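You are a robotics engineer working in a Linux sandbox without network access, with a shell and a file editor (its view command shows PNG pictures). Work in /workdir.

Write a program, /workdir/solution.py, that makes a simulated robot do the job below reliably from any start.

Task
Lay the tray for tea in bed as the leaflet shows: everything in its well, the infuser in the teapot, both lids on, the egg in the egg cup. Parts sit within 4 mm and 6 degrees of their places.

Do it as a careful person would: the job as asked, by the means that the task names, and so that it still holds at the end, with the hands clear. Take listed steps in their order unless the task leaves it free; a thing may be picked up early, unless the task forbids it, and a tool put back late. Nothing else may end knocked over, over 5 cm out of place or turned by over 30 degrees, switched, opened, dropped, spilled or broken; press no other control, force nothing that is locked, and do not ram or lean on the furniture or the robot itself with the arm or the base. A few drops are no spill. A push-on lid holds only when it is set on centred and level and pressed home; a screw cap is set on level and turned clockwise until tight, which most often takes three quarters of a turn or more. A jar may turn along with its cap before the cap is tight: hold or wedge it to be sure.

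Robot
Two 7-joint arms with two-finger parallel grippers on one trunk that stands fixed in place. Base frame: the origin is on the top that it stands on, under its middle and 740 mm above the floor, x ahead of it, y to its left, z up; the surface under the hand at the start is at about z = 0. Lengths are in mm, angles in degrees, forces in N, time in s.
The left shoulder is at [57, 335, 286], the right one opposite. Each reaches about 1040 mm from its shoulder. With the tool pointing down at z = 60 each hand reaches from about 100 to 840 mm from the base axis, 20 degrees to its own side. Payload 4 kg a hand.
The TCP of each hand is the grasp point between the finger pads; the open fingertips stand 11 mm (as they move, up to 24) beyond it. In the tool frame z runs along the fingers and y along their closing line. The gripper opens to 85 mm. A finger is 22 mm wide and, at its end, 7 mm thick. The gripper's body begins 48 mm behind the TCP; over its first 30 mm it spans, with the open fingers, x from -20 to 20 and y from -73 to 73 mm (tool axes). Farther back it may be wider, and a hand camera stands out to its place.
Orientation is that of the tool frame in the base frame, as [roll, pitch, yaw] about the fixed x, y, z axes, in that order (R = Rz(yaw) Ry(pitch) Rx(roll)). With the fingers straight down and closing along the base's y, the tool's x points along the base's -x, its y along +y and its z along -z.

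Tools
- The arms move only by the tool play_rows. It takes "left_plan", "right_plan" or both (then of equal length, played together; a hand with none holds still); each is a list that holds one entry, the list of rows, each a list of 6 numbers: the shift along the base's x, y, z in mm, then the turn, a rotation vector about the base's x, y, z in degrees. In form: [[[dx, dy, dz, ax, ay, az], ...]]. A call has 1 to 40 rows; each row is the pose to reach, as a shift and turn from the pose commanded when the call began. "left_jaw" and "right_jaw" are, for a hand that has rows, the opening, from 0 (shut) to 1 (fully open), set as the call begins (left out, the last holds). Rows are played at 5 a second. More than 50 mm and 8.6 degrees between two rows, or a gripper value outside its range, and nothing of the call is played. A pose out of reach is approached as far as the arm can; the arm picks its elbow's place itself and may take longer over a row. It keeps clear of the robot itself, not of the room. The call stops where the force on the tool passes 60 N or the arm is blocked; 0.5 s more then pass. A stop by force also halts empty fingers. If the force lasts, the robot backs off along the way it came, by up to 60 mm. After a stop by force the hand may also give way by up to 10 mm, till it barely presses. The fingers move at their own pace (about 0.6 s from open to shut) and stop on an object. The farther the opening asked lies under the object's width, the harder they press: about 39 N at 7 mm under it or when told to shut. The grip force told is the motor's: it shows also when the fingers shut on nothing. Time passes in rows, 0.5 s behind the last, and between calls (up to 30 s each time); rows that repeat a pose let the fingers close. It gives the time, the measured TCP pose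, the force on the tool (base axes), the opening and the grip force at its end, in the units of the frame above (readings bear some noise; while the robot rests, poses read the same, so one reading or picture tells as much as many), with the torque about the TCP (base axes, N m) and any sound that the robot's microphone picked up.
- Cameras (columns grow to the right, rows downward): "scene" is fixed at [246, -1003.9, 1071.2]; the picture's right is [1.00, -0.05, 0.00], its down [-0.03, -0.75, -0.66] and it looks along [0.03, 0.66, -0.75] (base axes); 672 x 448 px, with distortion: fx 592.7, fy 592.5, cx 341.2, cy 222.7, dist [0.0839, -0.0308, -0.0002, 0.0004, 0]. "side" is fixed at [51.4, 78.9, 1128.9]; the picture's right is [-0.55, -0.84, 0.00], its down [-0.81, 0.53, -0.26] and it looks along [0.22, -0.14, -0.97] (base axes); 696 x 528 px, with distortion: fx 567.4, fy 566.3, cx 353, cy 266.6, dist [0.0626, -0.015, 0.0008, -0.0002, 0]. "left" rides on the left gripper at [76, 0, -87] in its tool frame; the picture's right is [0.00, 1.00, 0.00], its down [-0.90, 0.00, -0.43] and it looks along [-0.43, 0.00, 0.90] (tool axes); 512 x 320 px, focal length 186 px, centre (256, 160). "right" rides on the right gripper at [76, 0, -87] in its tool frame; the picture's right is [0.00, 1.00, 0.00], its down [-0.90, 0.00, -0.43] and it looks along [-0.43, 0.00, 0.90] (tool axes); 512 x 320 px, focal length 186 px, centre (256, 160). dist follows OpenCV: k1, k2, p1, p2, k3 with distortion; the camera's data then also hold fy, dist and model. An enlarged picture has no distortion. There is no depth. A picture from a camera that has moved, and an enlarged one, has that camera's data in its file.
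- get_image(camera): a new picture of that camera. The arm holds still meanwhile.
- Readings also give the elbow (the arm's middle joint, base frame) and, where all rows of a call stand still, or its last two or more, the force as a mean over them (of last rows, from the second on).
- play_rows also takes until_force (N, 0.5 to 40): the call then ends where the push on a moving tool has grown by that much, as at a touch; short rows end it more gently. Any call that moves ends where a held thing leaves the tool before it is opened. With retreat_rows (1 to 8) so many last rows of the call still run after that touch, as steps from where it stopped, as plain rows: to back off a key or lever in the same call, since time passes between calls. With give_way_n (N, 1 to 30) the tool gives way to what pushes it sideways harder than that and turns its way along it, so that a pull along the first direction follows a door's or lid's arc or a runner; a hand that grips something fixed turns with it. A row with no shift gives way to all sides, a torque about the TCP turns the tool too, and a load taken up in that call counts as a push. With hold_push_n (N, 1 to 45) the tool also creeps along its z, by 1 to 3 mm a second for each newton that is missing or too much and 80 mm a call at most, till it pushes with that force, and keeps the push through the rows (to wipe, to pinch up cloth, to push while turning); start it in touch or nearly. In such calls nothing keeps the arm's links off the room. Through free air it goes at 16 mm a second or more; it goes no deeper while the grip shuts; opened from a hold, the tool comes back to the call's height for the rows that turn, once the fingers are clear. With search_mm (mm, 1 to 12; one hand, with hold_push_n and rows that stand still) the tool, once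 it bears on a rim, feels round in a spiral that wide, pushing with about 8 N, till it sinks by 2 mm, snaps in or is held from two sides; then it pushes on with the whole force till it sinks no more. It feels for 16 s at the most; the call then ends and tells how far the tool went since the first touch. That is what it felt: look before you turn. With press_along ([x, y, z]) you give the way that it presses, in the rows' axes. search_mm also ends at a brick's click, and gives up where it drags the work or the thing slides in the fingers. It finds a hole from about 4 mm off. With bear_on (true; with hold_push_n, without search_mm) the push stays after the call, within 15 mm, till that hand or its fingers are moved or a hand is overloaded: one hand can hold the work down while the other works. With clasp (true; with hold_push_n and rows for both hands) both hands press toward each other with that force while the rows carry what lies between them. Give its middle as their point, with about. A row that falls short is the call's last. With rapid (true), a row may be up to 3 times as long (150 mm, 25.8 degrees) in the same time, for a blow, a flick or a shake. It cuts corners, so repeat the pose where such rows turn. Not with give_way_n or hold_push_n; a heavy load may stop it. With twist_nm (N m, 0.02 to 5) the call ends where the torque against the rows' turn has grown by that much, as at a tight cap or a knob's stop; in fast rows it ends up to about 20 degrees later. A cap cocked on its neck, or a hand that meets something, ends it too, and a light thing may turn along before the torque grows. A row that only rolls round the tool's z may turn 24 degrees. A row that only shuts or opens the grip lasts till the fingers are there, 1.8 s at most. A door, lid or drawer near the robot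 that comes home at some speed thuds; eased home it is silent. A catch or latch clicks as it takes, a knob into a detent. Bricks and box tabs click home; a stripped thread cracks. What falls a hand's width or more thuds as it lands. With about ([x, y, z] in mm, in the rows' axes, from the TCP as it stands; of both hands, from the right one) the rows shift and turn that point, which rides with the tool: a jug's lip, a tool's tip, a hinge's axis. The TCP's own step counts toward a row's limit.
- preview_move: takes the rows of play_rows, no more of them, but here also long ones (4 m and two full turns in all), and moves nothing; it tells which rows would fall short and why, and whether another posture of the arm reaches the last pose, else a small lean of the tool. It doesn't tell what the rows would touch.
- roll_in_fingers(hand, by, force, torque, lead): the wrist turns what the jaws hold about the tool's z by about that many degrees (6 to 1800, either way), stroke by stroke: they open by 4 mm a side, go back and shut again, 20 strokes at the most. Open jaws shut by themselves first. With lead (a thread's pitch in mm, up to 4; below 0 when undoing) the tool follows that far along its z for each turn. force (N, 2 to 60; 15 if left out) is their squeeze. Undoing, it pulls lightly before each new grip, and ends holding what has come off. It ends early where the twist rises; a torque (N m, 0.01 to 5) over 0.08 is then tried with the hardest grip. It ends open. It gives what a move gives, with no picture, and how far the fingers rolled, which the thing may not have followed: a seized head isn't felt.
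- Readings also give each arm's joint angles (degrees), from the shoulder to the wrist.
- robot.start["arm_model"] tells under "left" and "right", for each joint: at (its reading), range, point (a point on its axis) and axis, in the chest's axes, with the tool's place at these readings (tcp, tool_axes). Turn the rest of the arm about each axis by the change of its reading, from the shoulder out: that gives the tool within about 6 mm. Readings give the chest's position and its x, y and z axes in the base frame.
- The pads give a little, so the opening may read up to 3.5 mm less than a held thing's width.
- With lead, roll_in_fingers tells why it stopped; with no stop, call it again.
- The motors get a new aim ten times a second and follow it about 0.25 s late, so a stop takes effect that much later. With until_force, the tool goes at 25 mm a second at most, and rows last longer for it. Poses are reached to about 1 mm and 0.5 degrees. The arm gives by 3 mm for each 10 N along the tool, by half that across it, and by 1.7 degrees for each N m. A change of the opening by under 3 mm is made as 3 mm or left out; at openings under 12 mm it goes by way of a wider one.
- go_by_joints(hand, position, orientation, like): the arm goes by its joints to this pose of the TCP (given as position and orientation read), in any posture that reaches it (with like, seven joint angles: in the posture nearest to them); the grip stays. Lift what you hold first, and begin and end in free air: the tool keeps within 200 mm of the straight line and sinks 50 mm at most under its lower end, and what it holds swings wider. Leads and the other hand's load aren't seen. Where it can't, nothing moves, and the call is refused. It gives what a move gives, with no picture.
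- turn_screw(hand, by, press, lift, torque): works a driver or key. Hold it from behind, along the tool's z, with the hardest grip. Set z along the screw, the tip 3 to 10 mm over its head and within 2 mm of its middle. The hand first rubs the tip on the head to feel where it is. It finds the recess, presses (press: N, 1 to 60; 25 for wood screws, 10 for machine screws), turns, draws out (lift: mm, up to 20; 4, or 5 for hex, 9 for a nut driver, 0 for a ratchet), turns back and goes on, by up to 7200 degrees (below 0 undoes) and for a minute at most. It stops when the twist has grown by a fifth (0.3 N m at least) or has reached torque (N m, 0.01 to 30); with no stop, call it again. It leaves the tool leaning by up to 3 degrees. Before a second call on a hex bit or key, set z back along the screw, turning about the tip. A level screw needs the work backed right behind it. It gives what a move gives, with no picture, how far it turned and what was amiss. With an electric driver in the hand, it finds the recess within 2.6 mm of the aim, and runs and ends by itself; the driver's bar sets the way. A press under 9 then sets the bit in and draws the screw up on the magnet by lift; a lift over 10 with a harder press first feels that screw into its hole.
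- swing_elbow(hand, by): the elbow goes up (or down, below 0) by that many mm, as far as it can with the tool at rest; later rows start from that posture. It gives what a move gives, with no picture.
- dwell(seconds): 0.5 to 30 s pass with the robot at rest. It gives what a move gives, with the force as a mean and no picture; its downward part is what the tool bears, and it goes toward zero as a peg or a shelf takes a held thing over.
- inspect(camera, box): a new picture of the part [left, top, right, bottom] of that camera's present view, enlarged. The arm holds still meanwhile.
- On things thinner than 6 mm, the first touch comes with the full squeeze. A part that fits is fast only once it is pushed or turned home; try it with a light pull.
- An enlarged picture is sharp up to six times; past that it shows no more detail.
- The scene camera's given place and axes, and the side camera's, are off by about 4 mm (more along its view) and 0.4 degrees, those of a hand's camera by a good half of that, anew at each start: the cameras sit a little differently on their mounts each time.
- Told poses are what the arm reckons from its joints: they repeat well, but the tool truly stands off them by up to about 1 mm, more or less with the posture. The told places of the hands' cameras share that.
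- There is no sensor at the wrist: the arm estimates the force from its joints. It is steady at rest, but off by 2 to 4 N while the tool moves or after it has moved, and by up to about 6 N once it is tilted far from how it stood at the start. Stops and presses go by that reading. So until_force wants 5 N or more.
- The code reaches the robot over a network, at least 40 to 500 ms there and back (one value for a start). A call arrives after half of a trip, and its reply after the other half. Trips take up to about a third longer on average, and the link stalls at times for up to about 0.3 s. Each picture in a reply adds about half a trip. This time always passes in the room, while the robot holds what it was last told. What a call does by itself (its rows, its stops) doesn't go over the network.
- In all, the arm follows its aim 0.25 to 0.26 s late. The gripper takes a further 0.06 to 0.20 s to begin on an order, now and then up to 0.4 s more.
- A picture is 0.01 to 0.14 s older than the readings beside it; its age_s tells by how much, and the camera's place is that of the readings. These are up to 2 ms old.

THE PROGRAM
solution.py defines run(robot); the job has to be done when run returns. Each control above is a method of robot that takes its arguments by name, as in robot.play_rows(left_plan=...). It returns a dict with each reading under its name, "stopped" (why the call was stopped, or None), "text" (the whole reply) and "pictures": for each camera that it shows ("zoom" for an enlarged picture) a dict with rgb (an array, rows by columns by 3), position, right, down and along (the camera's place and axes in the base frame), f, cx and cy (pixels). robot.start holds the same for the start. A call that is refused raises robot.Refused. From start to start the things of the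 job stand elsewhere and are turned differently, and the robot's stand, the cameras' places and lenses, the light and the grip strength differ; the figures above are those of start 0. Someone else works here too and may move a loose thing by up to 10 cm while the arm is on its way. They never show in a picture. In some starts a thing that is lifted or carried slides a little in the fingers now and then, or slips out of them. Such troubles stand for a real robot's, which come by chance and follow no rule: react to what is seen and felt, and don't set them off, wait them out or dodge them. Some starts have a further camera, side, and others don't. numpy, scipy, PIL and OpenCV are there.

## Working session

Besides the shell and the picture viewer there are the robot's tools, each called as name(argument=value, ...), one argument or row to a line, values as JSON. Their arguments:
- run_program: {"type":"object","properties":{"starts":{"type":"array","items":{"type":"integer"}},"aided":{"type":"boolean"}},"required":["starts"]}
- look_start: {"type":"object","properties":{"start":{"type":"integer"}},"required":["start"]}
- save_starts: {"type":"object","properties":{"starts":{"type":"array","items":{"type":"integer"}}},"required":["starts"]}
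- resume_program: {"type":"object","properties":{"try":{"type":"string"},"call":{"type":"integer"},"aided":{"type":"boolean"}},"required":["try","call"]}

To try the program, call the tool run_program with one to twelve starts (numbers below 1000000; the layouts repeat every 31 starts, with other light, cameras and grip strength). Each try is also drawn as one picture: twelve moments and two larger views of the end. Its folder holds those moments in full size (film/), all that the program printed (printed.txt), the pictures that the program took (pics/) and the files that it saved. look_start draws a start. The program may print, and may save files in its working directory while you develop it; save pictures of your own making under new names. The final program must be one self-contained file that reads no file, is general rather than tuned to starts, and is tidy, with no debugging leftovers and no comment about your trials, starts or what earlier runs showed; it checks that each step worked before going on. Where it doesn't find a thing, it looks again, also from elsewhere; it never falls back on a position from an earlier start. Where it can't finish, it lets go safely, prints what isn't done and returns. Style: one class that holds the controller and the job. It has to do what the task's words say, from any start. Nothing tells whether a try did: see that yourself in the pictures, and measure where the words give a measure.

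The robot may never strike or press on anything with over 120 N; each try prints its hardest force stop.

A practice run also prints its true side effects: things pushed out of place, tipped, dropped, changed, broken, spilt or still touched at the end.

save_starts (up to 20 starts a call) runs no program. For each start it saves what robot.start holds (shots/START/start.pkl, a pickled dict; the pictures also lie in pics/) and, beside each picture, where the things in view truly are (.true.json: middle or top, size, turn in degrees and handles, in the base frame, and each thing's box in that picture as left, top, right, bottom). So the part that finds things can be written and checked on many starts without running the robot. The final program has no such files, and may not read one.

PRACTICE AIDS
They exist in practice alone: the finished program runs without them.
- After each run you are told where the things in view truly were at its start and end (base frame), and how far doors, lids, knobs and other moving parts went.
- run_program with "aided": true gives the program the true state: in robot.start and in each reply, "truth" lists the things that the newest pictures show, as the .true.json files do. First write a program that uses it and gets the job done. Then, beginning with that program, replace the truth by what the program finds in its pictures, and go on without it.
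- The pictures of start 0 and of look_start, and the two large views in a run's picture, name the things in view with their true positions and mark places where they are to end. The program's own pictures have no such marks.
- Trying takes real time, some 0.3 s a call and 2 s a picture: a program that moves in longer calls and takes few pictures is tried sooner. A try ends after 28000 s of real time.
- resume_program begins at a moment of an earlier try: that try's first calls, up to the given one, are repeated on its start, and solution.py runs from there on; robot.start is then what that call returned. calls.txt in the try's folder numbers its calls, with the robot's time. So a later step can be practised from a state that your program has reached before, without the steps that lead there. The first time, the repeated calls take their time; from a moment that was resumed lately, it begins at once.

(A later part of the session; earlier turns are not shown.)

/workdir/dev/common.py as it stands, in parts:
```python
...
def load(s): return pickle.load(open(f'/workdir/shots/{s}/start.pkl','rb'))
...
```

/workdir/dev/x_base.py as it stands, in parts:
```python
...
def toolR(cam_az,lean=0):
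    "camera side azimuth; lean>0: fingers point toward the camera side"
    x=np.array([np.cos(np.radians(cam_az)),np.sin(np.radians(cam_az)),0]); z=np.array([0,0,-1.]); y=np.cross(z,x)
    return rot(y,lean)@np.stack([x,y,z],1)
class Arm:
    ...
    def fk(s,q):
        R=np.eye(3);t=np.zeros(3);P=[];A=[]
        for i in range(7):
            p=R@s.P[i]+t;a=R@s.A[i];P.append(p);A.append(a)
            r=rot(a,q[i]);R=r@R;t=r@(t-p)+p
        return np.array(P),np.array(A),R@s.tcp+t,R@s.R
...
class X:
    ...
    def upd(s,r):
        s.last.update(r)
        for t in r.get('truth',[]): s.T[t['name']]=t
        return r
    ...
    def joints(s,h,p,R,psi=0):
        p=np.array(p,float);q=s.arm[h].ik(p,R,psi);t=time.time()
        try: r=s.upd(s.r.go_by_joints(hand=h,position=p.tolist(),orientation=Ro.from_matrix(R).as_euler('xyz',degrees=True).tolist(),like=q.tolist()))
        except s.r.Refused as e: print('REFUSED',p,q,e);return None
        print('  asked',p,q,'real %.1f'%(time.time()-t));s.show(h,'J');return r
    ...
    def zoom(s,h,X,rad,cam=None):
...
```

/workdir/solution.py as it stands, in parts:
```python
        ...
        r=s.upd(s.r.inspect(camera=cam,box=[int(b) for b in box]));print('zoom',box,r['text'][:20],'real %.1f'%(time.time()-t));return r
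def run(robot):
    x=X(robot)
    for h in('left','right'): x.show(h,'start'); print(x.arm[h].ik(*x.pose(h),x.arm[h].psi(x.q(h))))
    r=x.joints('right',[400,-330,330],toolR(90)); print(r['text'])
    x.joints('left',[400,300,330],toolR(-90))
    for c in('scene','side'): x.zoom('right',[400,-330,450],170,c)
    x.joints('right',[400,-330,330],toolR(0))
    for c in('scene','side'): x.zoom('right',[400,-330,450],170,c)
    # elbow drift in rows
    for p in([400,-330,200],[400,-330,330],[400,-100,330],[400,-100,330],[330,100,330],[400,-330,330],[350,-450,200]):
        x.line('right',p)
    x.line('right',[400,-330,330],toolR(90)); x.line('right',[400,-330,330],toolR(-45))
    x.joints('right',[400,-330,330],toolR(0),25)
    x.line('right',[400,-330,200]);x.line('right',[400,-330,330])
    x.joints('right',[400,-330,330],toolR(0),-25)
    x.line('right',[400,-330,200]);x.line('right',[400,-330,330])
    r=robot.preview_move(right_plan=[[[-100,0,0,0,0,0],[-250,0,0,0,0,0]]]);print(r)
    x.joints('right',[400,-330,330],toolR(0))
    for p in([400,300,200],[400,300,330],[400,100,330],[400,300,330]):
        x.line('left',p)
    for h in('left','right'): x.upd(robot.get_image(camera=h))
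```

run_program(
  starts=[4],
  aided=true,
)

```text
start 4: the program ran to its end; ended at 70 s after 30 calls; force stops 0; side effects: none; picture: runs/004_start4/film.png
truly, at the start (base frame, mm): bamboo bed tray middle [346.0, -11.0, 18.0], turned -90.0 degrees; small green teapot middle [386.0, -287.0, 54.0], turned 9.0 degrees; yellow cup middle [390.0, 300.0, 42.0], turned 180.0 degrees; white milk jug middle [611.0, -391.0, 34.0], turned -156.0 degrees; white sugar pot middle [374.0, -512.0, 25.0], turned -178.0 degrees; blue egg cup middle [318.0, 230.0, 31.0], turned 180.0 degrees; red sand timer middle [299.0, 310.0, 47.0], turned -113.0 degrees; steel infuser middle [123.0, -128.0, 28.0], turned 159.0 degrees; green teapot lid middle [245.0, -456.0, 21.0], turned -31.0 degrees; white sugar lid middle [238.0, 235.0, 24.0], turned 180.0 degrees; boiled egg middle [292.0, 463.0, 19.0], turned -99.0 degrees; white china board middle [342.0, -328.0, 4.0], turned 9.0 degrees; tea tray leaflet middle [602.0, -23.0, 133.0], turned -90.0 degrees; white egg board middle [318.0, 290.0, 10.0], turned -90.0 degrees
truly, at the end (base frame, mm): bamboo bed tray middle [346.0, -11.0, 18.0], turned -90.0 degrees; small green teapot middle [386.0, -287.0, 54.0], turned 9.0 degrees; yellow cup middle [390.0, 300.0, 42.0], turned 180.0 degrees; white milk jug middle [611.0, -391.0, 34.0], turned -156.0 degrees; white sugar pot middle [374.0, -512.0, 25.0], turned -178.0 degrees; blue egg cup middle [318.0, 230.0, 31.0], turned 180.0 degrees; red sand timer middle [299.0, 310.0, 47.0], turned -113.0 degrees; steel infuser middle [123.0, -128.0, 28.0], turned 159.0 degrees; green teapot lid middle [245.0, -456.0, 21.0], turned -31.0 degrees; white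 sugar lid middle [238.0, 235.0, 24.0], turned 180.0 degrees; boiled egg middle [292.0, 463.0, 19.0], turned -99.0 degrees; white china board middle [342.0, -328.0, 4.0], turned 9.0 degrees; white egg board middle [318.0, 290.0, 10.0], turned -90.0 degrees; tea tray leaflet middle [602.0, -23.0, 133.0], turned -90.0 degrees
.0, 76.0]}, {'name': 'white milk jug', 'centre': [611.0, -391.0, 34.0], 'size': [52.0, 80.0, 68.0], 'yaw': -156.0, 'tilt': 0, 'foot_top_z': [0.0, 68.0]}, {'name': 'white sugar pot', 'centre': [374.0, -512.0, 25.0], 'size': [58.0, 58.0, 50.0], 'yaw': -178.0, 'tilt': 0, 'foot_top_z': [0.0, 50.0]}, {'name': 'blue egg cup', 'centre': [318.0, 230.0, 31.0], 'size': [52.0, 50.0, 45.0], 'yaw': 180.0, 'tilt': 0, 'foot_top_z': [8.0, 53.0]}, {'name': 'red sand timer', 'centre': [299.0, 310.0, 47.0], 'size': [32.0, 31.0, 78.0], 'yaw': -113.0, 'tilt': 0, 'foot_top_z': [8.0, 86.0]}, {'name': 'steel infuser', 'centre': [123.0, -128.0, 28.0], 'size': [68.0, 66.0, 55.0], 'yaw': 159.0, 'tilt': 0, 'foot_top_z': [0.0, 55.0]}, {'name': 'green teapot lid', 'centre': [245.0, -456.0, 21.0], 'size': [68.0, 68.0, 31.0], 'yaw': -31.0, 'tilt': 16, 'foot_top_z': [-8.0, 49.0]}, {'name': 'white sugar lid', 'centre': [238.0, 235.0, 24.0], 'size': [58.0, 58.0, 31.0], 'yaw': 180.0, 'tilt': 0, 'foot_top_z': [8.0, 39.0]}, {'name': 'boiled egg', 'centre': [292.0, 463.0, 19.0], 'size': [42.0, 40.0, 54.0], 'yaw': -99.0, 'tilt': 98, 'foot_top_z': [-4.0, 43.0]}, {'name': 'white china board', 'centre': [342.0, -328.0, 4.0], 'size': [310.0, 200.0, 8.0], 'yaw': 9.0, 'tilt': 0, 'foot_top_z': [0.0, 8.0]}, {'name': 'white egg board', 'centre': [318.0, 290.0, 10.0], 'size': [200.0, 250.0, 20.0], 'yaw': -90.0, 'tilt': 0, 'foot_top_z': [0.0, 20.0]}, {'name': 'tea tray leaflet', 'centre': [602.0, -23.0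, 133.0], 'size': [420.0, 193.0, 265.0], 'yaw': -90.0, 'tilt': 0, 'foot_top_z': [0.0, 265.0]}], 'pictures': {}}
  asked [ 400. -330.  330.] [ 0.   4.5 -0.  97.6 -0.  77.9 -0. ] real 3.8
J right t 61.5 [ 400.4 -330.1  330.1] [-180.0, 0.3, -0.2] q [ 3.4  4.6  3.9 97.4 -0.3 78.3  0.4] psi 0.7 fkerr [0.1 0.4 0.3] F [0.7, -0.9, -0.5] w 85.2 0.0 
L real 1.7 left t 63.1 [399.8 299.3 200. ] [180.0, -0.2, -90.0] q [  3.4  12.3  -1.7 114.4   0.2  53.4  84.9] psi -1.5 fkerr [-0.5 -0.3 -0.3] F [-1.5, 1.3, 0.5] w 85.2 0.0 
L real 1.3 left t 64.6 [400.2 300.2 330.9] [-179.7, -0.2, -90.0] q [ 2.9  4.5 -1.9 97.5 -0.1 77.8 85.3] psi -1.4 fkerr [-0.4 -0.4 -0.5] F [-1.2, -1.7, -1.5] w 85.2 0.0 
L real 2.2 left t 67.3 [400.  101.1 330.5] [180.0, 0.0, -90.0] q [ 23.5  14.5 -13.6  85.8   3.5  80.1  52.7] psi -5.7 fkerr [ 0.1 -0.  -0.1] F [-1.4, -0.8, -0.8] w 85.2 0.0 
L real 2.4 left t 69.8 [400.7 298.6 328.7] [180.0, 0.0, -90.0] q [ 1.9  4.9 -3.5 97.4  0.3 77.7 84.5] psi -1.6 fkerr [ 0.1 -0.3 -0.1] F [0.2, -2.0, 1.4] w 85.2 0.0
```

```bash
cd /workdir; cat runs/$(ls runs | tail -1)/printed.txt; ls runs/$(ls runs | tail -1)/pics
```

```text
start left t 0.0 [424.1 176.6 348.9] [180.0, -0.1, 179.9] q [ -4.5  14.5 -35.6  84.8   8.4  83.4 148.8] psi -12.5 fkerr [0.5 0.3 0.4] F [0.0, 0.0, 0.0] w 85.2 0.0 
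[ -8.   14.1 -40.3  85.8   9.   83.6 147.6]
start right t 0.0 [ 483.2 -249.6  244.7] [-179.9, 0.0, 180.0] q [-28.7  33.3 -63.1  92.5  30.8  73.5 140.4] psi 35.4 fkerr [0.2 0.1 0.1] F [0.0, 0.0, 0.0] w 85.2 0.0 
[-30.9  32.5 -66.2  93.9  30.9  74.1 139.2]
  asked [ 400. -330.  330.] [ 0.   4.5 -0.  97.6 -0.  77.9 90. ] real 3.5
J right t 3.6 [ 400.2 -329.8  330.5] [179.9, 0.2, 90.0] q [-1.3  4.5 -1.4 97.6  0.3 77.9 89.8] psi 1.3 fkerr [-0.1  0.1 -0.5] F [0.2, 0.7, -1.8] w 85.2 0.0 
time: 3.6
left_position: [424.1, 176.6, 348.9]
left_orientation: [180.0, -0.1, 179.9]
left_contact_force: [0.5, -0.3, 0.1]
left_ft_torque: [0.04, 0.02, -0.03]
left_gripper_width: 85.2
left_grasp_force: 0.0
left_joint angles: [-4.5, 14.5, -35.7, 84.8, 8.4, 83.4, 148.8]
left_elbow: [161.0, 343.6, 694.1]
right_position: [400.2, -329.8, 330.5]
right_orientation: [179.9, 0.2, 90.0]
right_contact_force: [0.2, 0.7, -1.8]
right_ft_torque: [-0.06, 0.28, -0.16]
right_gripper_width: 85.2
right_grasp_force: 0.0
right_joint angles: [-1.3, 4.5, -1.4, 97.6, 0.3, 77.9, 89.8]
right_elbow: [92.0, -335.9, 705.0]
chest position: [0.1, 0.1, 285.6]
chest axes: [[1.0, 0.0, 0.0], [0.0, 1.0, 0.0], [0.0, 0.0, 1.0]]
head pan, tilt: [-5.8, 64.4]
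  asked [400. 300. 330.] [ 5.   4.6  0.  97.4 -0.  77.9 85. ] real 3.5
J left t 7.7 [399.7 300.5 329.7] [-179.9, -0.2, -90.0] q [ 3.6  4.5 -1.1 97.6 -0.1 77.7 85.4] psi -1.3 fkerr [ 0.2 -0.2  0.2] F [0.5, -2.8, 0.6] w 85.2 0.0 
zoom [340.8   0.  656.  133.2] 2.24 times; it has a real 1.3
zoom [227.2   0.  694.3 264.3] 1.52 times; it has a real 1.2
  asked [ 400. -330.  330.] [ 0.   4.5 -0.  97.6 -0.  77.9 -0. ] real 4.3
J right t 13.7 [ 400. -330.  330.] [-179.9, -0.1, -0.1] q [ 2.5  4.3  3.1 97.8 -0.3 77.8  0.5] psi 0.8 fkerr [ 0.2 -0.4  0.1] F [-0.4, 0.5, 0.0] w 85.2 0.1 
zoom [340.8   0.  656.  133.2] 2.24 times; it has a real 1.2
zoom [227.2   0.  694.3 264.3] 1.52 times; it has a real 1.1
L real 1.4 right t 15.8 [ 400.3 -329.8  199.8] [-179.9, 0.1, 0.0] q [  2.   12.1   2.8 114.7  -0.8  53.4   1.1] psi 0.4 fkerr [-0.7 -0.6 -0.4] F [-0.7, -0.1, 1.4] w 85.2 0.1 
L real 1.5 right t 17.5 [ 399.5 -329.9  330.4] [-179.9, -0.1, -0.1] q [ 2.3  4.2  2.8 97.8 -0.3 77.9  0.5] psi 0.9 fkerr [0.  0.1 0.3] F [-0.3, 0.1, -1.1] w 85.2 0.1 
L real 2.3 right t 20.1 [ 400.3 -100.6  330.5] [180.0, -0.1, -0.1] q [ 25.5  14.3 -10.9  85.9   2.8  79.9 -36.7] psi 4.8 fkerr [ 0.7 -0.1 -0. ] F [-0.1, -0.2, -1.4] w 85.2 0.1 
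L real 2.0 right t 21.8 [399.3 -99.6 329.4] [180.0, -0.1, -0.1] q [ 25.7  14.3 -11.   86.1   2.8  79.7 -36.9] psi 4.9 fkerr [0.3 0.6 0. ] F [-0.6, -0.4, 0.1] w 85.2 0.2 
L real 1.9 right t 23.9 [330.1 100.2 329.9] [179.9, -0.2, -0.1] q [ 48.3  28.6 -17.2  65.8   8.4  86.7 -64.1] psi 11.5 fkerr [ 0.1 -0.2 -0.2] F [-1.0, -1.3, -0.3] w 85.2 0.1 
L real 3.0 right t 27.5 [ 400.5 -329.6  330.5] [-179.9, -0.1, -0.1] q [ 1.6  4.4  2.  97.6 -0.2 77.9  0.4] psi 1.0 fkerr [ 0.3 -0.2  0. ] F [-0.3, 0.5, -0.3] w 85.2 0.1 
L real 1.9 right t 29.2 [ 349.5 -450.4  198.6] [-179.7, 0.0, -0.1] q [-13.2   8.9  11.3 119.2  -2.5  52.3  25.9] psi -1.1 fkerr [-0.3 -0.  -0.1] F [0.2, 0.4, 0.7] w 85.2 0.1 
L real 3.3 right t 33.1 [ 400.1 -330.7  330.5] [179.8, -0.2, 90.2] q [-4.3  4.4 -4.1 97.6  0.1 77.8 90.4] psi 1.6 fkerr [-0.1  0.1  0.2] F [-0.5, 0.3, -0.8] w 85.2 0.1 
L real 3.9 right t 37.2 [ 400.6 -329.8  330.4] [179.7, 0.2, -45.0] q [  2.3   4.7   2.7  97.3  -0.1  78.4 -44.6] psi 0.9 fkerr [-0.1 -0.5 -0. ] F [0.2, -0.4, -0.3] w 85.2 0.0 
  asked [ 400. -330.  330.] [-65.8  17.1 -84.6  97.6  17.2  81.1 -21.3] real 3.5
J right t 41.7 [ 400.2 -330.6  329.4] [179.9, 0.1, -0.1] q [-60.6  17.7 -78.   96.1  17.6  80.7 -19.9] psi 24.6 fkerr [-0.1 -0.1  0.1] F [-0.2, 0.4, -1.2] w 85.2 0.0 
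L real 1.8 right t 43.4 [ 399.7 -329.8  200.3] [179.9, 0.2, 0.0] q [-49.8  26.1 -67.5 113.   28.1  59.8 -30.6] psi 29.1 fkerr [ 0.2 -0.2  0.1] F [-0.5, 0.5, 1.2] w 85.2 0.1 
L real 1.4 right t 44.9 [ 399.9 -329.3  329.9] [179.9, -0.1, -0.1] q [-60.4  16.9 -77.2  96.2  16.8  80.3 -19.2] psi 23.5 fkerr [0.1 0.5 0.1] F [-1.1, 0.5, -1.1] w 85.2 0.1 
  asked [ 400. -330.  330.] [ 65.8  17.1  84.6  97.6 -17.2  81.1  21.3] real 7.1
J right t 52.9 [ 399.8 -329.8  329.4] [179.9, 0.3, 0.1] q [ 69.5  12.3  84.6  99.2 -12.3  80.1  17.3] psi -18.7 fkerr [0.2 0.2 0.1] F [-0.4, 0.7, 0.0] w 85.2 0.0 
L real 2.1 right t 55.2 [ 400.6 -330.1  201.3] [179.9, 0.0, 0.2] q [ 54.7  22.6  73.  115.9 -25.2  59.7  30.4] psi -26.3 fkerr [ 0.6 -0.1  0.3] F [-0.2, -0.1, -0.5] w 85.2 0.0 
L real 1.3 right t 56.7 [ 399.9 -330.3  330.1] [179.9, -0.1, 0.2] q [ 70.5  11.8  85.2  99.4 -11.8  79.7  16.9] psi -18.1 fkerr [-0.  -0.1  0. ] F [-0.6, -0.5, -1.5] w 85.2 0.1 
{'stopped': None, 'text': 'every row is in reach', 'every row is in reach': '', 'truth': [{'name': 'bamboo bed tray', 'centre': [346.0, -11.0, 18.0], 'size': [360.0, 240.0, 36.0], 'yaw': -90.0, 'tilt': 0, 'foot_top_z': [0.0, 36.0]}, {'name': 'small green teapot', 'centre': [386.0, -287.0, 54.0], 'size': [188.0, 112.0, 92.0], 'yaw': 9.0, 'tilt': 0, 'foot_top_z': [8.0, 100.0]}, {'name': 'yellow cup', 'centre': [390.0, 300.0, 42.0], 'size': [84.0, 113.0, 68.0], 'yaw': 180.0, 'tilt': 0, 'foot_top_z': [8.0, 76.0]}, {'name': 'white milk jug', 'centre': [611.0, -391.0, 34.0], 'size': [52.0, 80.0, 68.0], 'yaw': -156.0, 'tilt': 0, 'foot_top_z': [0.0, 68.0]}, {'name': 'white sugar pot', 'centre': [374.0, -512.0, 25.0], 'size': [58.0, 58.0, 50.0], 'yaw': -178.0, 'tilt': 0, 'foot_top_z': [0.0, 50.0]}, {'name': 'blue egg cup', 'centre': [318.0, 230.0, 31.0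], 'size': [52.0, 50.0, 45.0], 'yaw': 180.0, 'tilt': 0, 'foot_top_z': [8.0, 53.0]}, {'name': 'red sand timer', 'centre': [299.0, 310.0, 47.0], 'size': [32.0, 31.0, 78.0], 'yaw': -113.0, 'tilt': 0, 'foot_top_z': [8.0, 86.0]}, {'name': 'steel infuser', 'centre': [123.0, -128.0, 28.0], 'size': [68.0, 66.0, 55.0], 'yaw': 159.0, 'tilt': 0, 'foot_top_z': [0.0, 55.0]}, {'name': 'green teapot lid', 'centre': [245.0, -456.0, 21.0], 'size': [68.0, 68.0, 31.0], 'yaw': -31.0, 'tilt': 16, 'foot_top_z': [-8.0, 49.0]}, {'name': 'white sugar lid', 'centre': [238.0, 235.0, 24.0], 'size': [58.0, 58.0, 31.0], 'yaw': 180.0, 'tilt': 0, 'foot_top_z': [8.0, 39.0]}, {'name': 'boiled egg', 'centre': [292.0, 463.0, 19.0], 'size': [42.0, 40.0, 54.0], 'yaw': -99.0, 'tilt': 98, 'foot_top_z': [-4.0, 43.0]}, {'name': 'white china board', 'centre': [342.0, -328.0, 4.0], 'size': [310.0, 200.0, 8.0], 'yaw': 9.0, 'tilt': 0, 'foot_top_z': [0.0, 8.0]}, {'name': 'white egg board', 'centre': [318.0, 290.0, 10.0], 'size': [200.0, 250.0, 20.0], 'yaw': -90.0, 'tilt': 0, 'foot_top_z': [0.0, 20.0]}, {'name': 'tea tray leaflet', 'centre': [602.0, -23.0, 133.0], 'size': [420.0, 193.0, 265.0], 'yaw': -90.0, 'tilt': 0, 'foot_top_z': [0.0, 265.0]}], 'pictures': {}}
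  asked [ 400. -330.  330.] [ 0.   4.5 -0.  97.6 -0.  77.9 -0. ] real 3.8
J right t 61.5 [ 400.4 -330.1  330.1] [-180.0, 0.3, -0.2] q [ 3.4  4.6  3.9 97.4 -0.3 78.3  0.4] psi 0.7 fkerr [0.1 0.4 0.3] F [0.7, -0.9, -0.5] w 85.2 0.0 
L real 1.7 left t 63.1 [399.8 299.3 200. ] [180.0, -0.2, -90.0] q [  3.4  12.3  -1.7 114.4   0.2  53.4  84.9] psi -1.5 fkerr [-0.5 -0.3 -0.3] F [-1.5, 1.3, 0.5] w 85.2 0.0 
L real 1.3 left t 64.6 [400.2 300.2 330.9] [-179.7, -0.2, -90.0] q [ 2.9  4.5 -1.9 97.5 -0.1 77.8 85.3] psi -1.4 fkerr [-0.4 -0.4 -0.5] F [-1.2, -1.7, -1.5] w 85.2 0.0 
L real 2.2 left t 67.3 [400.  101.1 330.5] [180.0, 0.0, -90.0] q [ 23.5  14.5 -13.6  85.8   3.5  80.1  52.7] psi -5.7 fkerr [ 0.1 -0.  -0.1] F [-1.4, -0.8, -0.8] w 85.2 0.0 
L real 2.4 left t 69.8 [400.7 298.6 328.7] [180.0, 0.0, -90.0] q [ 1.9  4.9 -3.5 97.4  0.3 77.7 84.5] psi -1.6 fkerr [ 0.1 -0.3 -0.1] F [0.2, -2.0, 1.4] w 85.2 0.0 
000_left.json
000_left.png
000_right.json
000_right.png
000_scene.json
000_scene.png
000_side.json
000_side.png
004_zoom.json
004_zoom.png
005_zoom.json
005_zoom.png
008_zoom.json
008_zoom.png
009_zoom.json
009_zoom.png
038_left.json
038_left.png
039_right.json
039_right.png
```

```bash
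cd /workdir; cat >> dev/common.py <<'E'
def sheet(ims,cols,out,size=None):
    ims=[cv2.imread(i) if isinstance(i,str) else i for i in ims]
    if size: ims=[cv2.resize(i,None,fx=min(size[0]/i.shape[1],size[1]/i.shape[0]),fy=min(size[0]/i.shape[1],size[1]/i.shape[0]),interpolation=cv2.INTER_AREA) for i in ims]
    H=max(i.shape[0] for i in ims);W=max(i.shape[1] for i in ims);rows=-(-len(ims)//cols)
    c=np.zeros((rows*H,cols*W,3),np.uint8)
    for k,i in enumerate(ims): c[k//cols*H:k//cols*H+i.shape[0],k%cols*W:k%cols*W+i.shape[1]]=i
    cv2.imwrite(out,c)
E
python3 - <<'E'
import sys; sys.path.insert(0,'dev')
from common import *
d='runs/004_start4/pics/'
sheet([d+n+'.png' for n in ['004_zoom','005_zoom','038_left','008_zoom','009_zoom','039_right']],3,'out/a.png')
from x_base import *
a=Arm(load(4)['arm_model']['right'],np.array([0,0,285.8]))
def follow(q,p,R,n=20,W=np.ones(7)):
    q=np.array(q,float);_,_,p0,R0=a.fk(q);w=Ro.from_matrix(R@R0.T).as_rotvec()
    for i in range(1,n+1):
        pt=p0+(p-p0)*i/n;Rt=Ro.from_rotvec(w*i/n).as_matrix()@R0
        for k in range(3):
            P,A,pc,Rc=a.fk(q);J=np.vstack([np.cross(A,pc-P).T/1000,A.T])*W
            e=np.r_[(pt-pc)/1000,Ro.from_matrix(Rt@Rc.T).as_rotvec()];q+=np.degrees(np.linalg.pinv(J)@e*W)
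    return q
print(follow([2.3,4.2,2.8,97.8,-0.3,77.9,0.5],np.array([400,-100,330]),toolR(0)),'[ 25.5  14.3 -10.9  85.9   2.8  79.9 -36.7]')
print(follow([ 25.7,14.3,-11,86.1,2.8,79.7,-36.9],np.array([330,100,330]),toolR(0)),'[ 48.3  28.6 -17.2  65.8   8.4  86.7 -64.1]')
print(follow([-60.6,17.7,-78.,96.1,17.6,80.7,-19.9],np.array([400,-330,200]),toolR(0)),'[-49.8  26.1 -67.5 113.   28.1  59.8 -30.6]')
print(follow([-13.2,8.9,11.3,119.2,-2.5,52.3,25.9],np.array([400,-330,330]),toolR(90)),'[-4.3  4.4 -4.1 97.6  0.1 77.8 90.4]')
a=Arm(load(2)['arm_model']['right'],np.array([0,0,285.8]))
st=load(2);print(follow(st['right_joint angles'],np.array([388.6, -337.0, 338.9]),toolR(180)),'[-50.7, 6.6, -54.5, 96.6, 5.4, 79.6, 175.3]')
E
```

```text
[ 25.8  14.4 -10.7  85.9   2.7  80.  -36.6] [ 25.5  14.3 -10.9  85.9   2.8  79.9 -36.7]
[ 49.3  28.4 -15.1  65.7   7.1  86.7 -63.1] [ 48.3  28.6 -17.2  65.8   8.4  86.7 -64.1]
[-50.   26.1 -67.7 113.2  28.2  59.5 -30.6] [-49.8  26.1 -67.5 113.   28.1  59.8 -30.6]
[-4.2  4.6 -4.4 97.5  0.4 77.9 89.8] [-4.3  4.4 -4.1 97.6  0.1 77.8 90.4]
[-24.1   3.6 -24.1  97.3   1.5  79.4 179.7] [-50.7, 6.6, -54.5, 96.6, 5.4, 79.6, 175.3]
```

View /workdir/out/a.png

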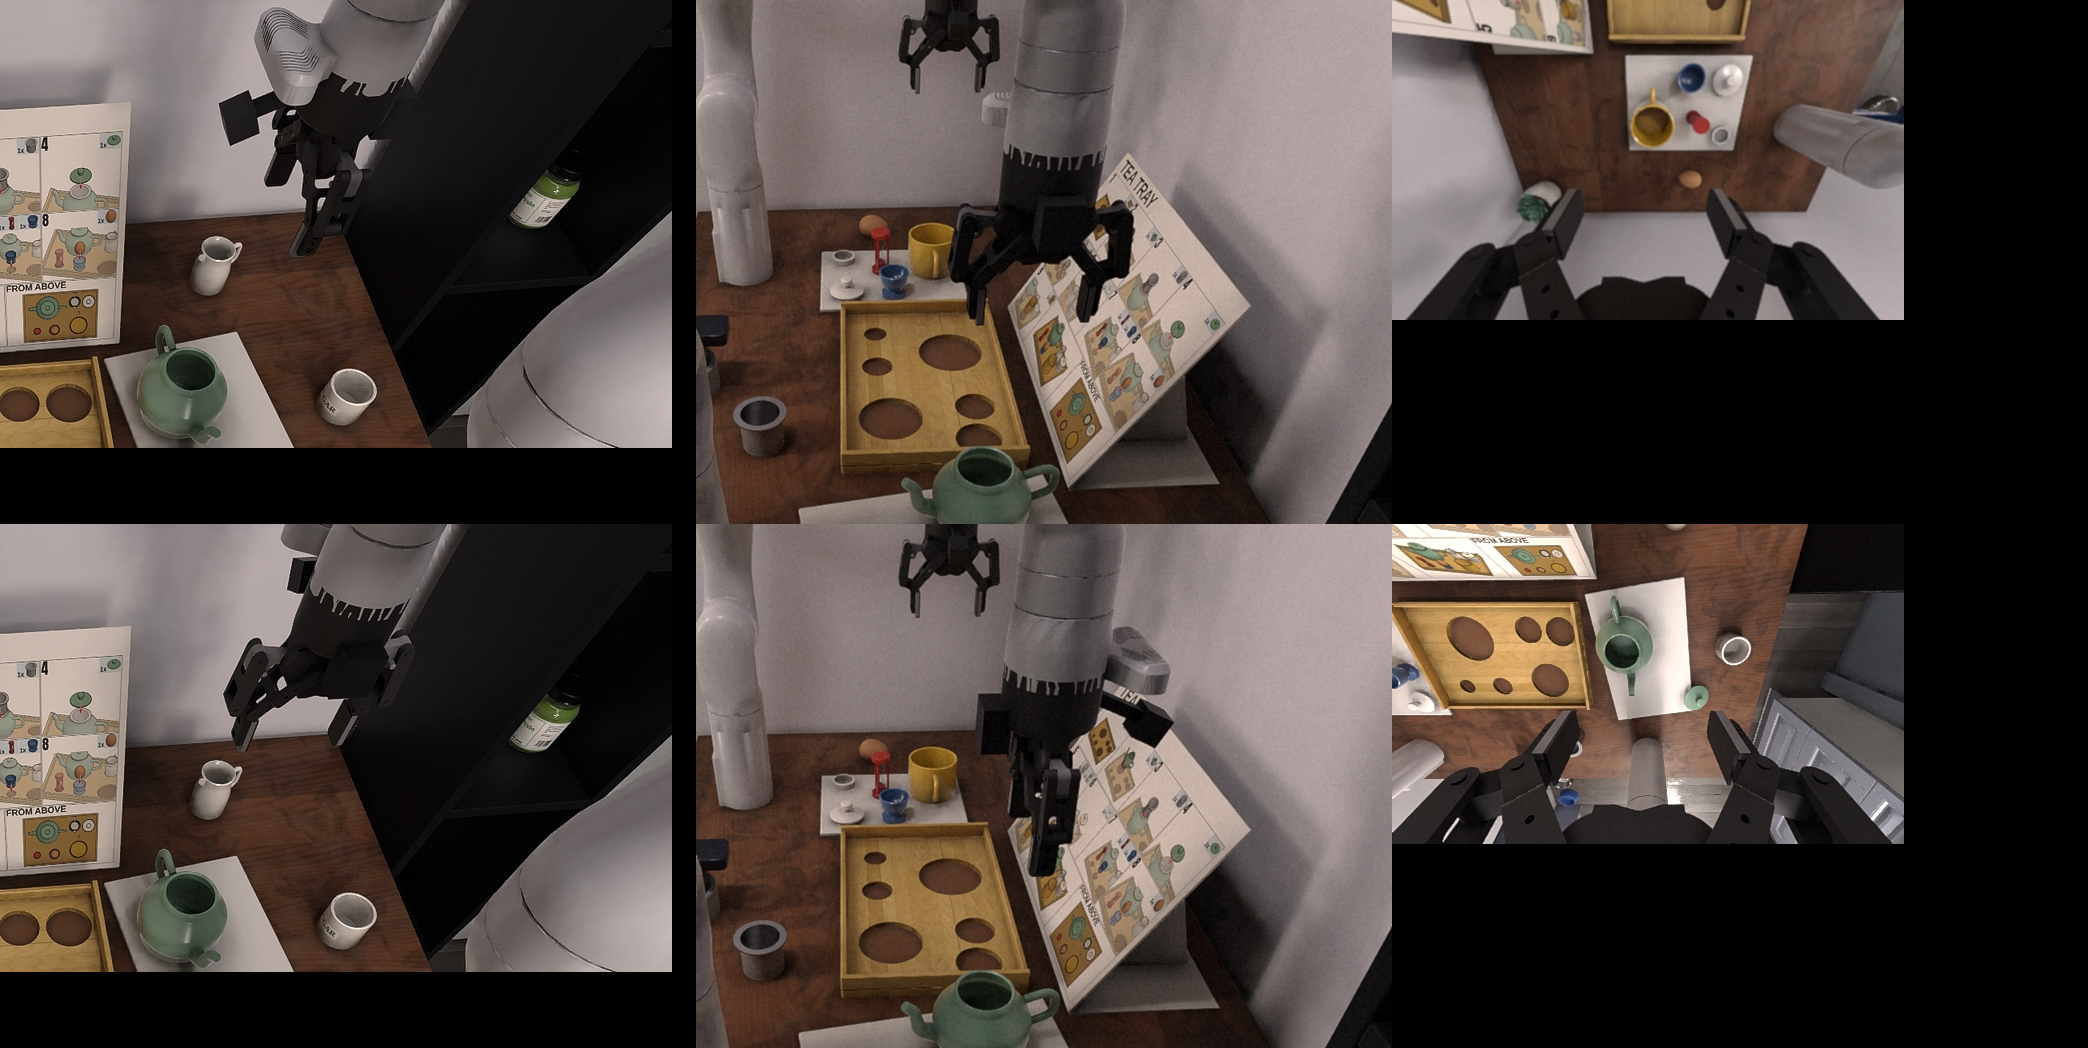

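```bash
cd /workdir; cat > dev/x2.py <<'E'
def run(robot):
    x=X(robot); T={k.split(' ',1)[1] if 'lid' not in k else k:np.array(v['centre']) for k,v in x.T.items()}
    T.setdefault('green teapot lid',np.array([235,-438,24]))
    def shots(h,names):
        for n,r in names: x.zoom(h,T[n],r)
    x.joints('left',[400,300,330],toolR(-90))
    x.joints('right',[400,-330,330],toolR(0))
    x.joints('right',[330,-370,200],toolR(0))
    shots('right',[('green teapot',80),('milk jug',50),('sugar pot',45),('green teapot lid',45)])
    x.joints('right',[380,-110,130],toolR(90,-40))
    shots('right',[('green teapot',70),('milk jug',50),('sugar pot',45),('green teapot lid',45)])
    x.joints('right',[380,-110,300],toolR(90,0))
    x.joints('right',[260,-90,110],toolR(0,-35))
    shots('right',[('infuser',45)])
    x.joints('right',[330,-30,300],toolR(0,0))
    x.upd(robot.get_image(camera='right'))
    for p,r in (([370,40,12],70),([385,-120,12],50),([265,-120,12],60),([255,50,12],50)): x.zoom('right',p,r)
    x.joints('right',[400,-330,330],toolR(0))
    x.joints('left',[330,300,200],toolR(0))
    shots('left',[('cup',65),('sand timer',50),('egg',40),('white sugar lid',45)])
    x.joints('left',[500,290,200],toolR(0))
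    shots('left',[('egg cup',40)])
    x.joints('left',[330,150,130],toolR(-90,-40))
    shots('left',[('cup',60),('sand timer',50),('egg',40),('white sugar lid',40),('egg cup',40)])
    x.joints('left',[400,300,330],toolR(-90))
E
cat dev/x_base.py dev/x2.py > solution.py; sed -i 's/^def run(robot):/def run(robot):\n    import sys; sys.stdout=open("log.txt","w",buffering=1)/' solution.py
```

```text
(no output)
```

run_program(
  starts=[3],
  aided=true,
)

```text
start 3: the program crashed; ended at 0 s after 0 calls; force stops 0; side effects: none; picture: runs/005_start3/film.png
truly, at the start (base frame, mm): bamboo bed tray middle [313.0, -15.0, 18.0], turned -90.0 degrees; small green teapot middle [388.0, -278.0, 54.0], turned 13.0 degrees; yellow cup middle [390.0, 300.0, 42.0], turned 180.0 degrees; white milk jug middle [382.0, -514.0, 34.0], turned 13.0 degrees; white sugar pot middle [212.0, -316.0, 33.0], turned 20.0 degrees; blue egg cup middle [552.0, 301.0, 23.0], turned -118.0 degrees; red sand timer middle [294.0, 317.0, 47.0], turned 147.0 degrees; steel infuser middle [134.0, -82.0, 28.0], turned -76.0 degrees; green teapot lid middle [235.0, -438.0, 24.0], turned 6.0 degrees; white sugar lid middle [207.0, 262.0, 24.0], turned 169.0 degrees; boiled egg middle [289.0, 406.0, 27.0], turned 94.0 degrees; succulent middle [670.0, 515.0, 53.0], turned -160.0 degrees; tea tray leaflet middle [614.0, -23.0, 133.0], turned -87.0 degrees; white egg board middle [318.0, 290.0, 10.0], turned -90.0 degrees; white china board middle [347.0, -322.0, 4.0], turned 13.0 degrees
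truly, at the end (base frame, mm): bamboo bed tray middle [313.0, -15.0, 18.0], turned -90.0 degrees; small green teapot middle [388.0, -278.0, 54.0], turned 13.0 degrees; yellow cup middle [390.0, 300.0, 42.0], turned 180.0 degrees; white milk jug middle [382.0, -514.0, 34.0], turned 13.0 degrees; white sugar pot middle [212.0, -316.0, 33.0], turned 20.0 degrees; blue egg cup middle [552.0, 301.0, 23.0], turned -118.0 degrees; red sand timer middle [294.0, 317.0, 47.0], turned 147.0 degrees; steel infuser middle [134.0, -82.0, 28.0], turned -76.0 degrees; green teapot lid middle [235.0, -438.0, 24.0], turned 6.0 degrees; white sugar lid middle [207.0, 262.0, 24.0], turned 169.0 degrees; boiled egg middle [289.0, 406.0, 27.0], turned 94.0 degrees; succulent middle [670.0, 515.0, 53.0], turned -160.0 degrees; tea tray leaflet middle [614.0, -23.0, 133.0], turned -87.0 degrees; white egg board middle [318.0, 290.0, 10.0], turned -90.0 degrees; white china board middle [347.0, -322.0, 4.0], turned 13.0 degrees
Traceback (most recent call last):
  File "solution.py", line 75, in run
    x=X(robot); T={k.split(' ',1)[1] if 'lid' not in k else k:np.array(v['centre']) for k,v in x.T.items()}
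                   ~~~~~~~~~~~~~~^^^
IndexError: list index out of range
```

```bash
cd /workdir; d=runs/$(ls runs | tail -1); grep -v zoom $d/log.txt | grep -v asked| cut -c1-200; ls $d/pics | grep png | tr '\n' ' '; python3 - <<E
import sys,glob; sys.path.insert(0,'dev')
from common import *
f=sorted(glob.glob('$d/pics/*.png'))[4:]
sheet(f,4,'out/a.png')
E
```

```text
000_left.png 000_right.png 000_scene.png 000_side.png Traceback (most recent call last):
  File "<stdin>", line 4, in <module>
  File "/workdir/dev/common.py", line 38, in sheet
    H=max(i.shape[0] for i in ims);W=max(i.shape[1] for i in ims);rows=-(-len(ims)//cols)
ValueError: max() iterable argument is empty
```

View /workdir/out/a.png

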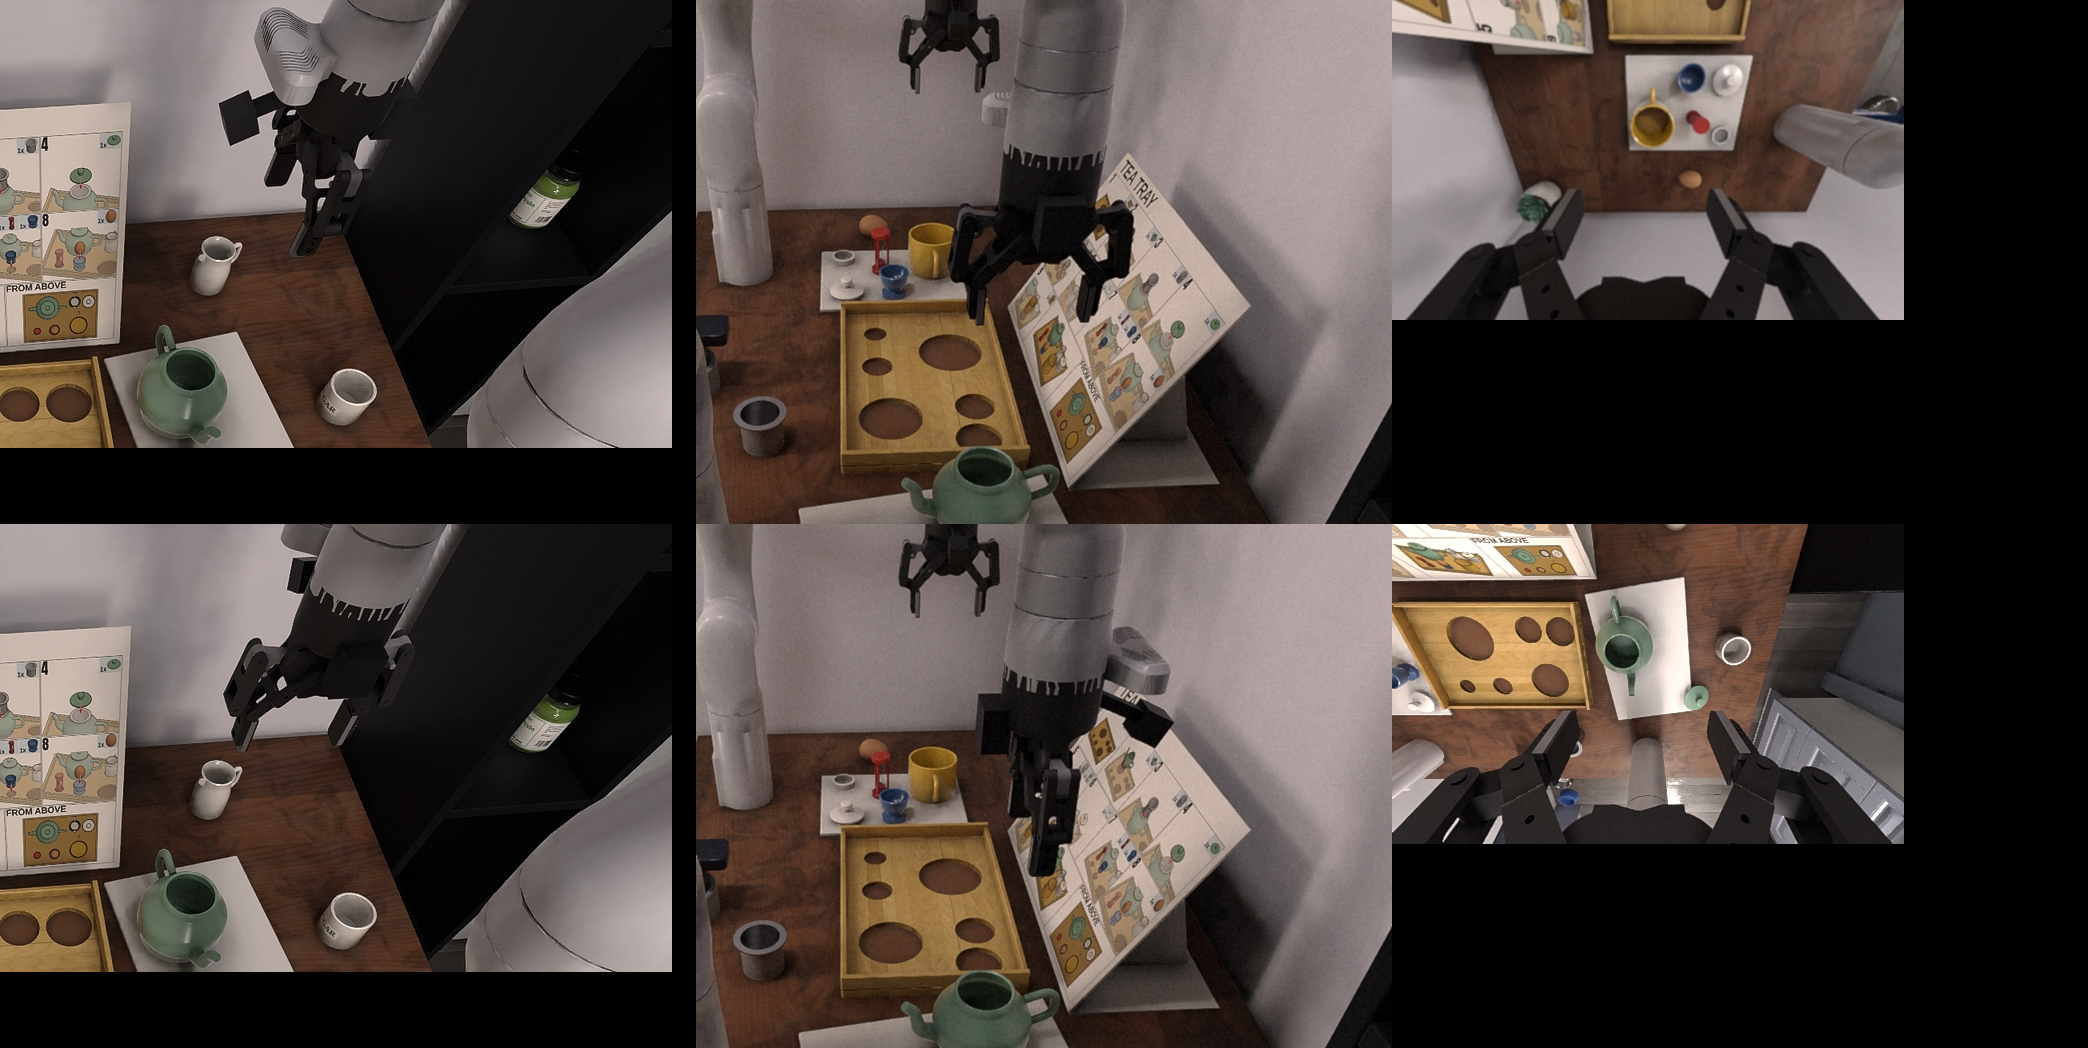

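```bash
cd /workdir; sed -i "s/k.split(' ',1)\[1\]/k.split(' ',1)[-1]/" dev/x2.py; cat dev/x_base.py dev/x2.py > solution.py; sed -i 's/^def run(robot):/def run(robot):\n    import sys; sys.stdout=open("log.txt","w",buffering=1)/' solution.py
```

```text
(no output)
```

run_program(
  starts=[3],
  aided=true,
)

```text
start 3: the program ran to its end; ended at 58 s after 36 calls; force stops 0; side effects: none; picture: runs/006_start3/film.png
truly, at the start (base frame, mm): bamboo bed tray middle [313.0, -15.0, 18.0], turned -90.0 degrees; small green teapot middle [388.0, -278.0, 54.0], turned 13.0 degrees; yellow cup middle [390.0, 300.0, 42.0], turned 180.0 degrees; white milk jug middle [382.0, -514.0, 34.0], turned 13.0 degrees; white sugar pot middle [212.0, -316.0, 33.0], turned 20.0 degrees; blue egg cup middle [552.0, 301.0, 23.0], turned -118.0 degrees; red sand timer middle [294.0, 317.0, 47.0], turned 147.0 degrees; steel infuser middle [134.0, -82.0, 28.0], turned -76.0 degrees; green teapot lid middle [235.0, -438.0, 24.0], turned 6.0 degrees; white sugar lid middle [207.0, 262.0, 24.0], turned 169.0 degrees; boiled egg middle [289.0, 406.0, 27.0], turned 94.0 degrees; succulent middle [670.0, 515.0, 53.0], turned -160.0 degrees; tea tray leaflet middle [614.0, -23.0, 133.0], turned -87.0 degrees; white egg board middle [318.0, 290.0, 10.0], turned -90.0 degrees; white china board middle [347.0, -322.0, 4.0], turned 13.0 degrees
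truly, at the end (base frame, mm): bamboo bed tray middle [313.0, -15.0, 18.0], turned -90.0 degrees; small green teapot middle [388.0, -278.0, 54.0], turned 13.0 degrees; yellow cup middle [390.0, 300.0, 42.0], turned 180.0 degrees; white milk jug middle [382.0, -514.0, 34.0], turned 13.0 degrees; white sugar pot middle [212.0, -316.0, 33.0], turned 20.0 degrees; blue egg cup middle [552.0, 301.0, 23.0], turned -118.0 degrees; red sand timer middle [294.0, 317.0, 47.0], turned 147.0 degrees; steel infuser middle [134.0, -82.0, 28.0], turned -76.0 degrees; green teapot lid middle [235.0, -438.0, 24.0], turned 6.0 degrees; white sugar lid middle [207.0, 262.0, 24.0], turned 169.0 degrees; boiled egg middle [289.0, 406.0, 27.0], turned 94.0 degrees; white china board middle [347.0, -322.0, 4.0], turned 13.0 degrees; white egg board middle [318.0, 290.0, 10.0], turned -90.0 degrees; tea tray leaflet middle [614.0, -23.0, 133.0], turned -87.0 degrees
```

```bash
cd /workdir; d=runs/$(ls runs | tail -1); grep -v zoom $d/log.txt | grep -v asked| cut -c1-200; ls $d/pics | grep png | tr '\n' ' '; python3 - <<E
import sys,glob; sys.path.insert(0,'dev')
from common import *
f=sorted(glob.glob('$d/pics/*.png'))[4:]
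sheet(f,4,'out/a.png')
E
```

```text
J left t 13.1 [400.  300.3 330. ] [179.8, 0.0, -89.9] q [ 4.5  4.8 -0.3 97.3  0.  78.1 85.1] psi -1.2 fkerr [ 0.1 -0.2 -0.3] F [0.0, 0.1, 2.1] w 85.2 0.1 
J right t 21.0 [ 399.8 -330.2  329.8] [179.9, 0.0, 0.0] q [-1.1  4.4 -1.1 97.7  0.2 77.8 -0.1] psi 1.3 fkerr [0.3 0.3 0.3] F [1.1, 0.8, 2.4] w 85.2 0.0 
J right t 23.1 [ 330.  -369.8  199.6] [179.9, 0.0, -0.1] q [ -6.4   3.7   2.2 125.    0.   51.3   8.6] psi 0.8 fkerr [0.2 0.1 0.1] F [2.0, 0.0, 2.2] w 85.2 0.2 
J right t 27.4 [ 379.5 -109.9  130.1] [-179.8, 39.8, 90.1] q [51.7 45.1 -1.2 88.2 23.8 81.3 26.2] psi 2.2 fkerr [-0.1 -0.2 -0.4] F [2.5, 0.2, 1.2] w 85.2 0.2 
J right t 30.4 [ 380.  -109.9  300.2] [179.8, 0.1, 89.9] q [32.7 11.9 -2.2 94.4  0.7 73.7 54.9] psi 1.8 fkerr [-0.1 -0.2 -0.2] F [0.8, 0.7, -1.5] w 85.2 0.0 
J right t 35.0 [259.5 -90.1 109.7] [-179.7, 34.9, 0.3] q [ 32.7  38.1   0.5 105.6 -19.6  68.1 -19.4] psi 0.9 fkerr [-0.7  0.1  0.1] F [1.6, -0.2, -0.6] w 85.2 0.0 
J right t 37.4 [330.1 -30.3 300.2] [-179.8, 0.0, -0.2] q [ 49.7  13.7   2.6  92.   -0.7  74.2 -47.2] psi 0.5 fkerr [ 0.4 -0.4 -0.1] F [-0.7, 0.5, 0.0] w 85.2 0.1 
J right t 41.6 [ 399.5 -329.9  330.3] [-179.8, 0.0, -0.2] q [ 5.5  4.2  6.4 97.8 -0.7 78.   0.8] psi 0.5 fkerr [0.3 0.1 0.4] F [1.2, 0.8, 1.5] w 85.2 0.1 
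J left t 47.0 [330.1 300.4 200.2] [-179.9, 0.2, 0.1] q [  8.9   3.6   3.  125.   -0.2  51.6  -5.9] psi -0.8 fkerr [-0.1 -0.3 -0. ] F [-0.3, -0.7, 1.2] w 85.2 0.0 
J left t 49.8 [499.9 290.1 199.6] [-179.9, 0.3, 0.1] q [ 5.5 24.2  0.6 96.5 -0.2 59.6 -4.9] psi -1.0 fkerr [-0.4 -0.1  0. ] F [-0.3, -1.3, 1.4] w 85.2 0.0 
J left t 52.9 [329.5 150.4 129.4] [-180.0, 39.9, -90.2] q [ 53.6  39.3  -1.2 101.8  23.5  74.6  21.7] psi -2.0 fkerr [0.  0.5 0.2] F [-0.5, -0.6, 2.9] w 85.2 0.0 
J left t 58.0 [400.2 300.4 330.2] [-179.8, -0.1, -89.9] q [ 7.6  4.4  3.2 97.7 -0.4 77.7 85.6] psi -0.8 fkerr [-0.2 -0.3 -0.3] F [-0.3, -0.5, 1.7] w 85.2 0.0 
000_left.png 000_right.png 000_scene.png 000_side.png 006_zoom.png 007_zoom.png 008_zoom.png 009_zoom.png 012_zoom.png 013_zoom.png 014_zoom.png 015_zoom.png 019_zoom.png 021_right.png 022_zoom.png 023_zoom.png 024_zoom.png 025_zoom.png 030_zoom.png 031_zoom.png 032_zoom.png 033_zoom.png 035_zoom.png 038_zoom.png 039_zoom.png 040_zoom.png 041_zoom.png 042_zoom.png 
```

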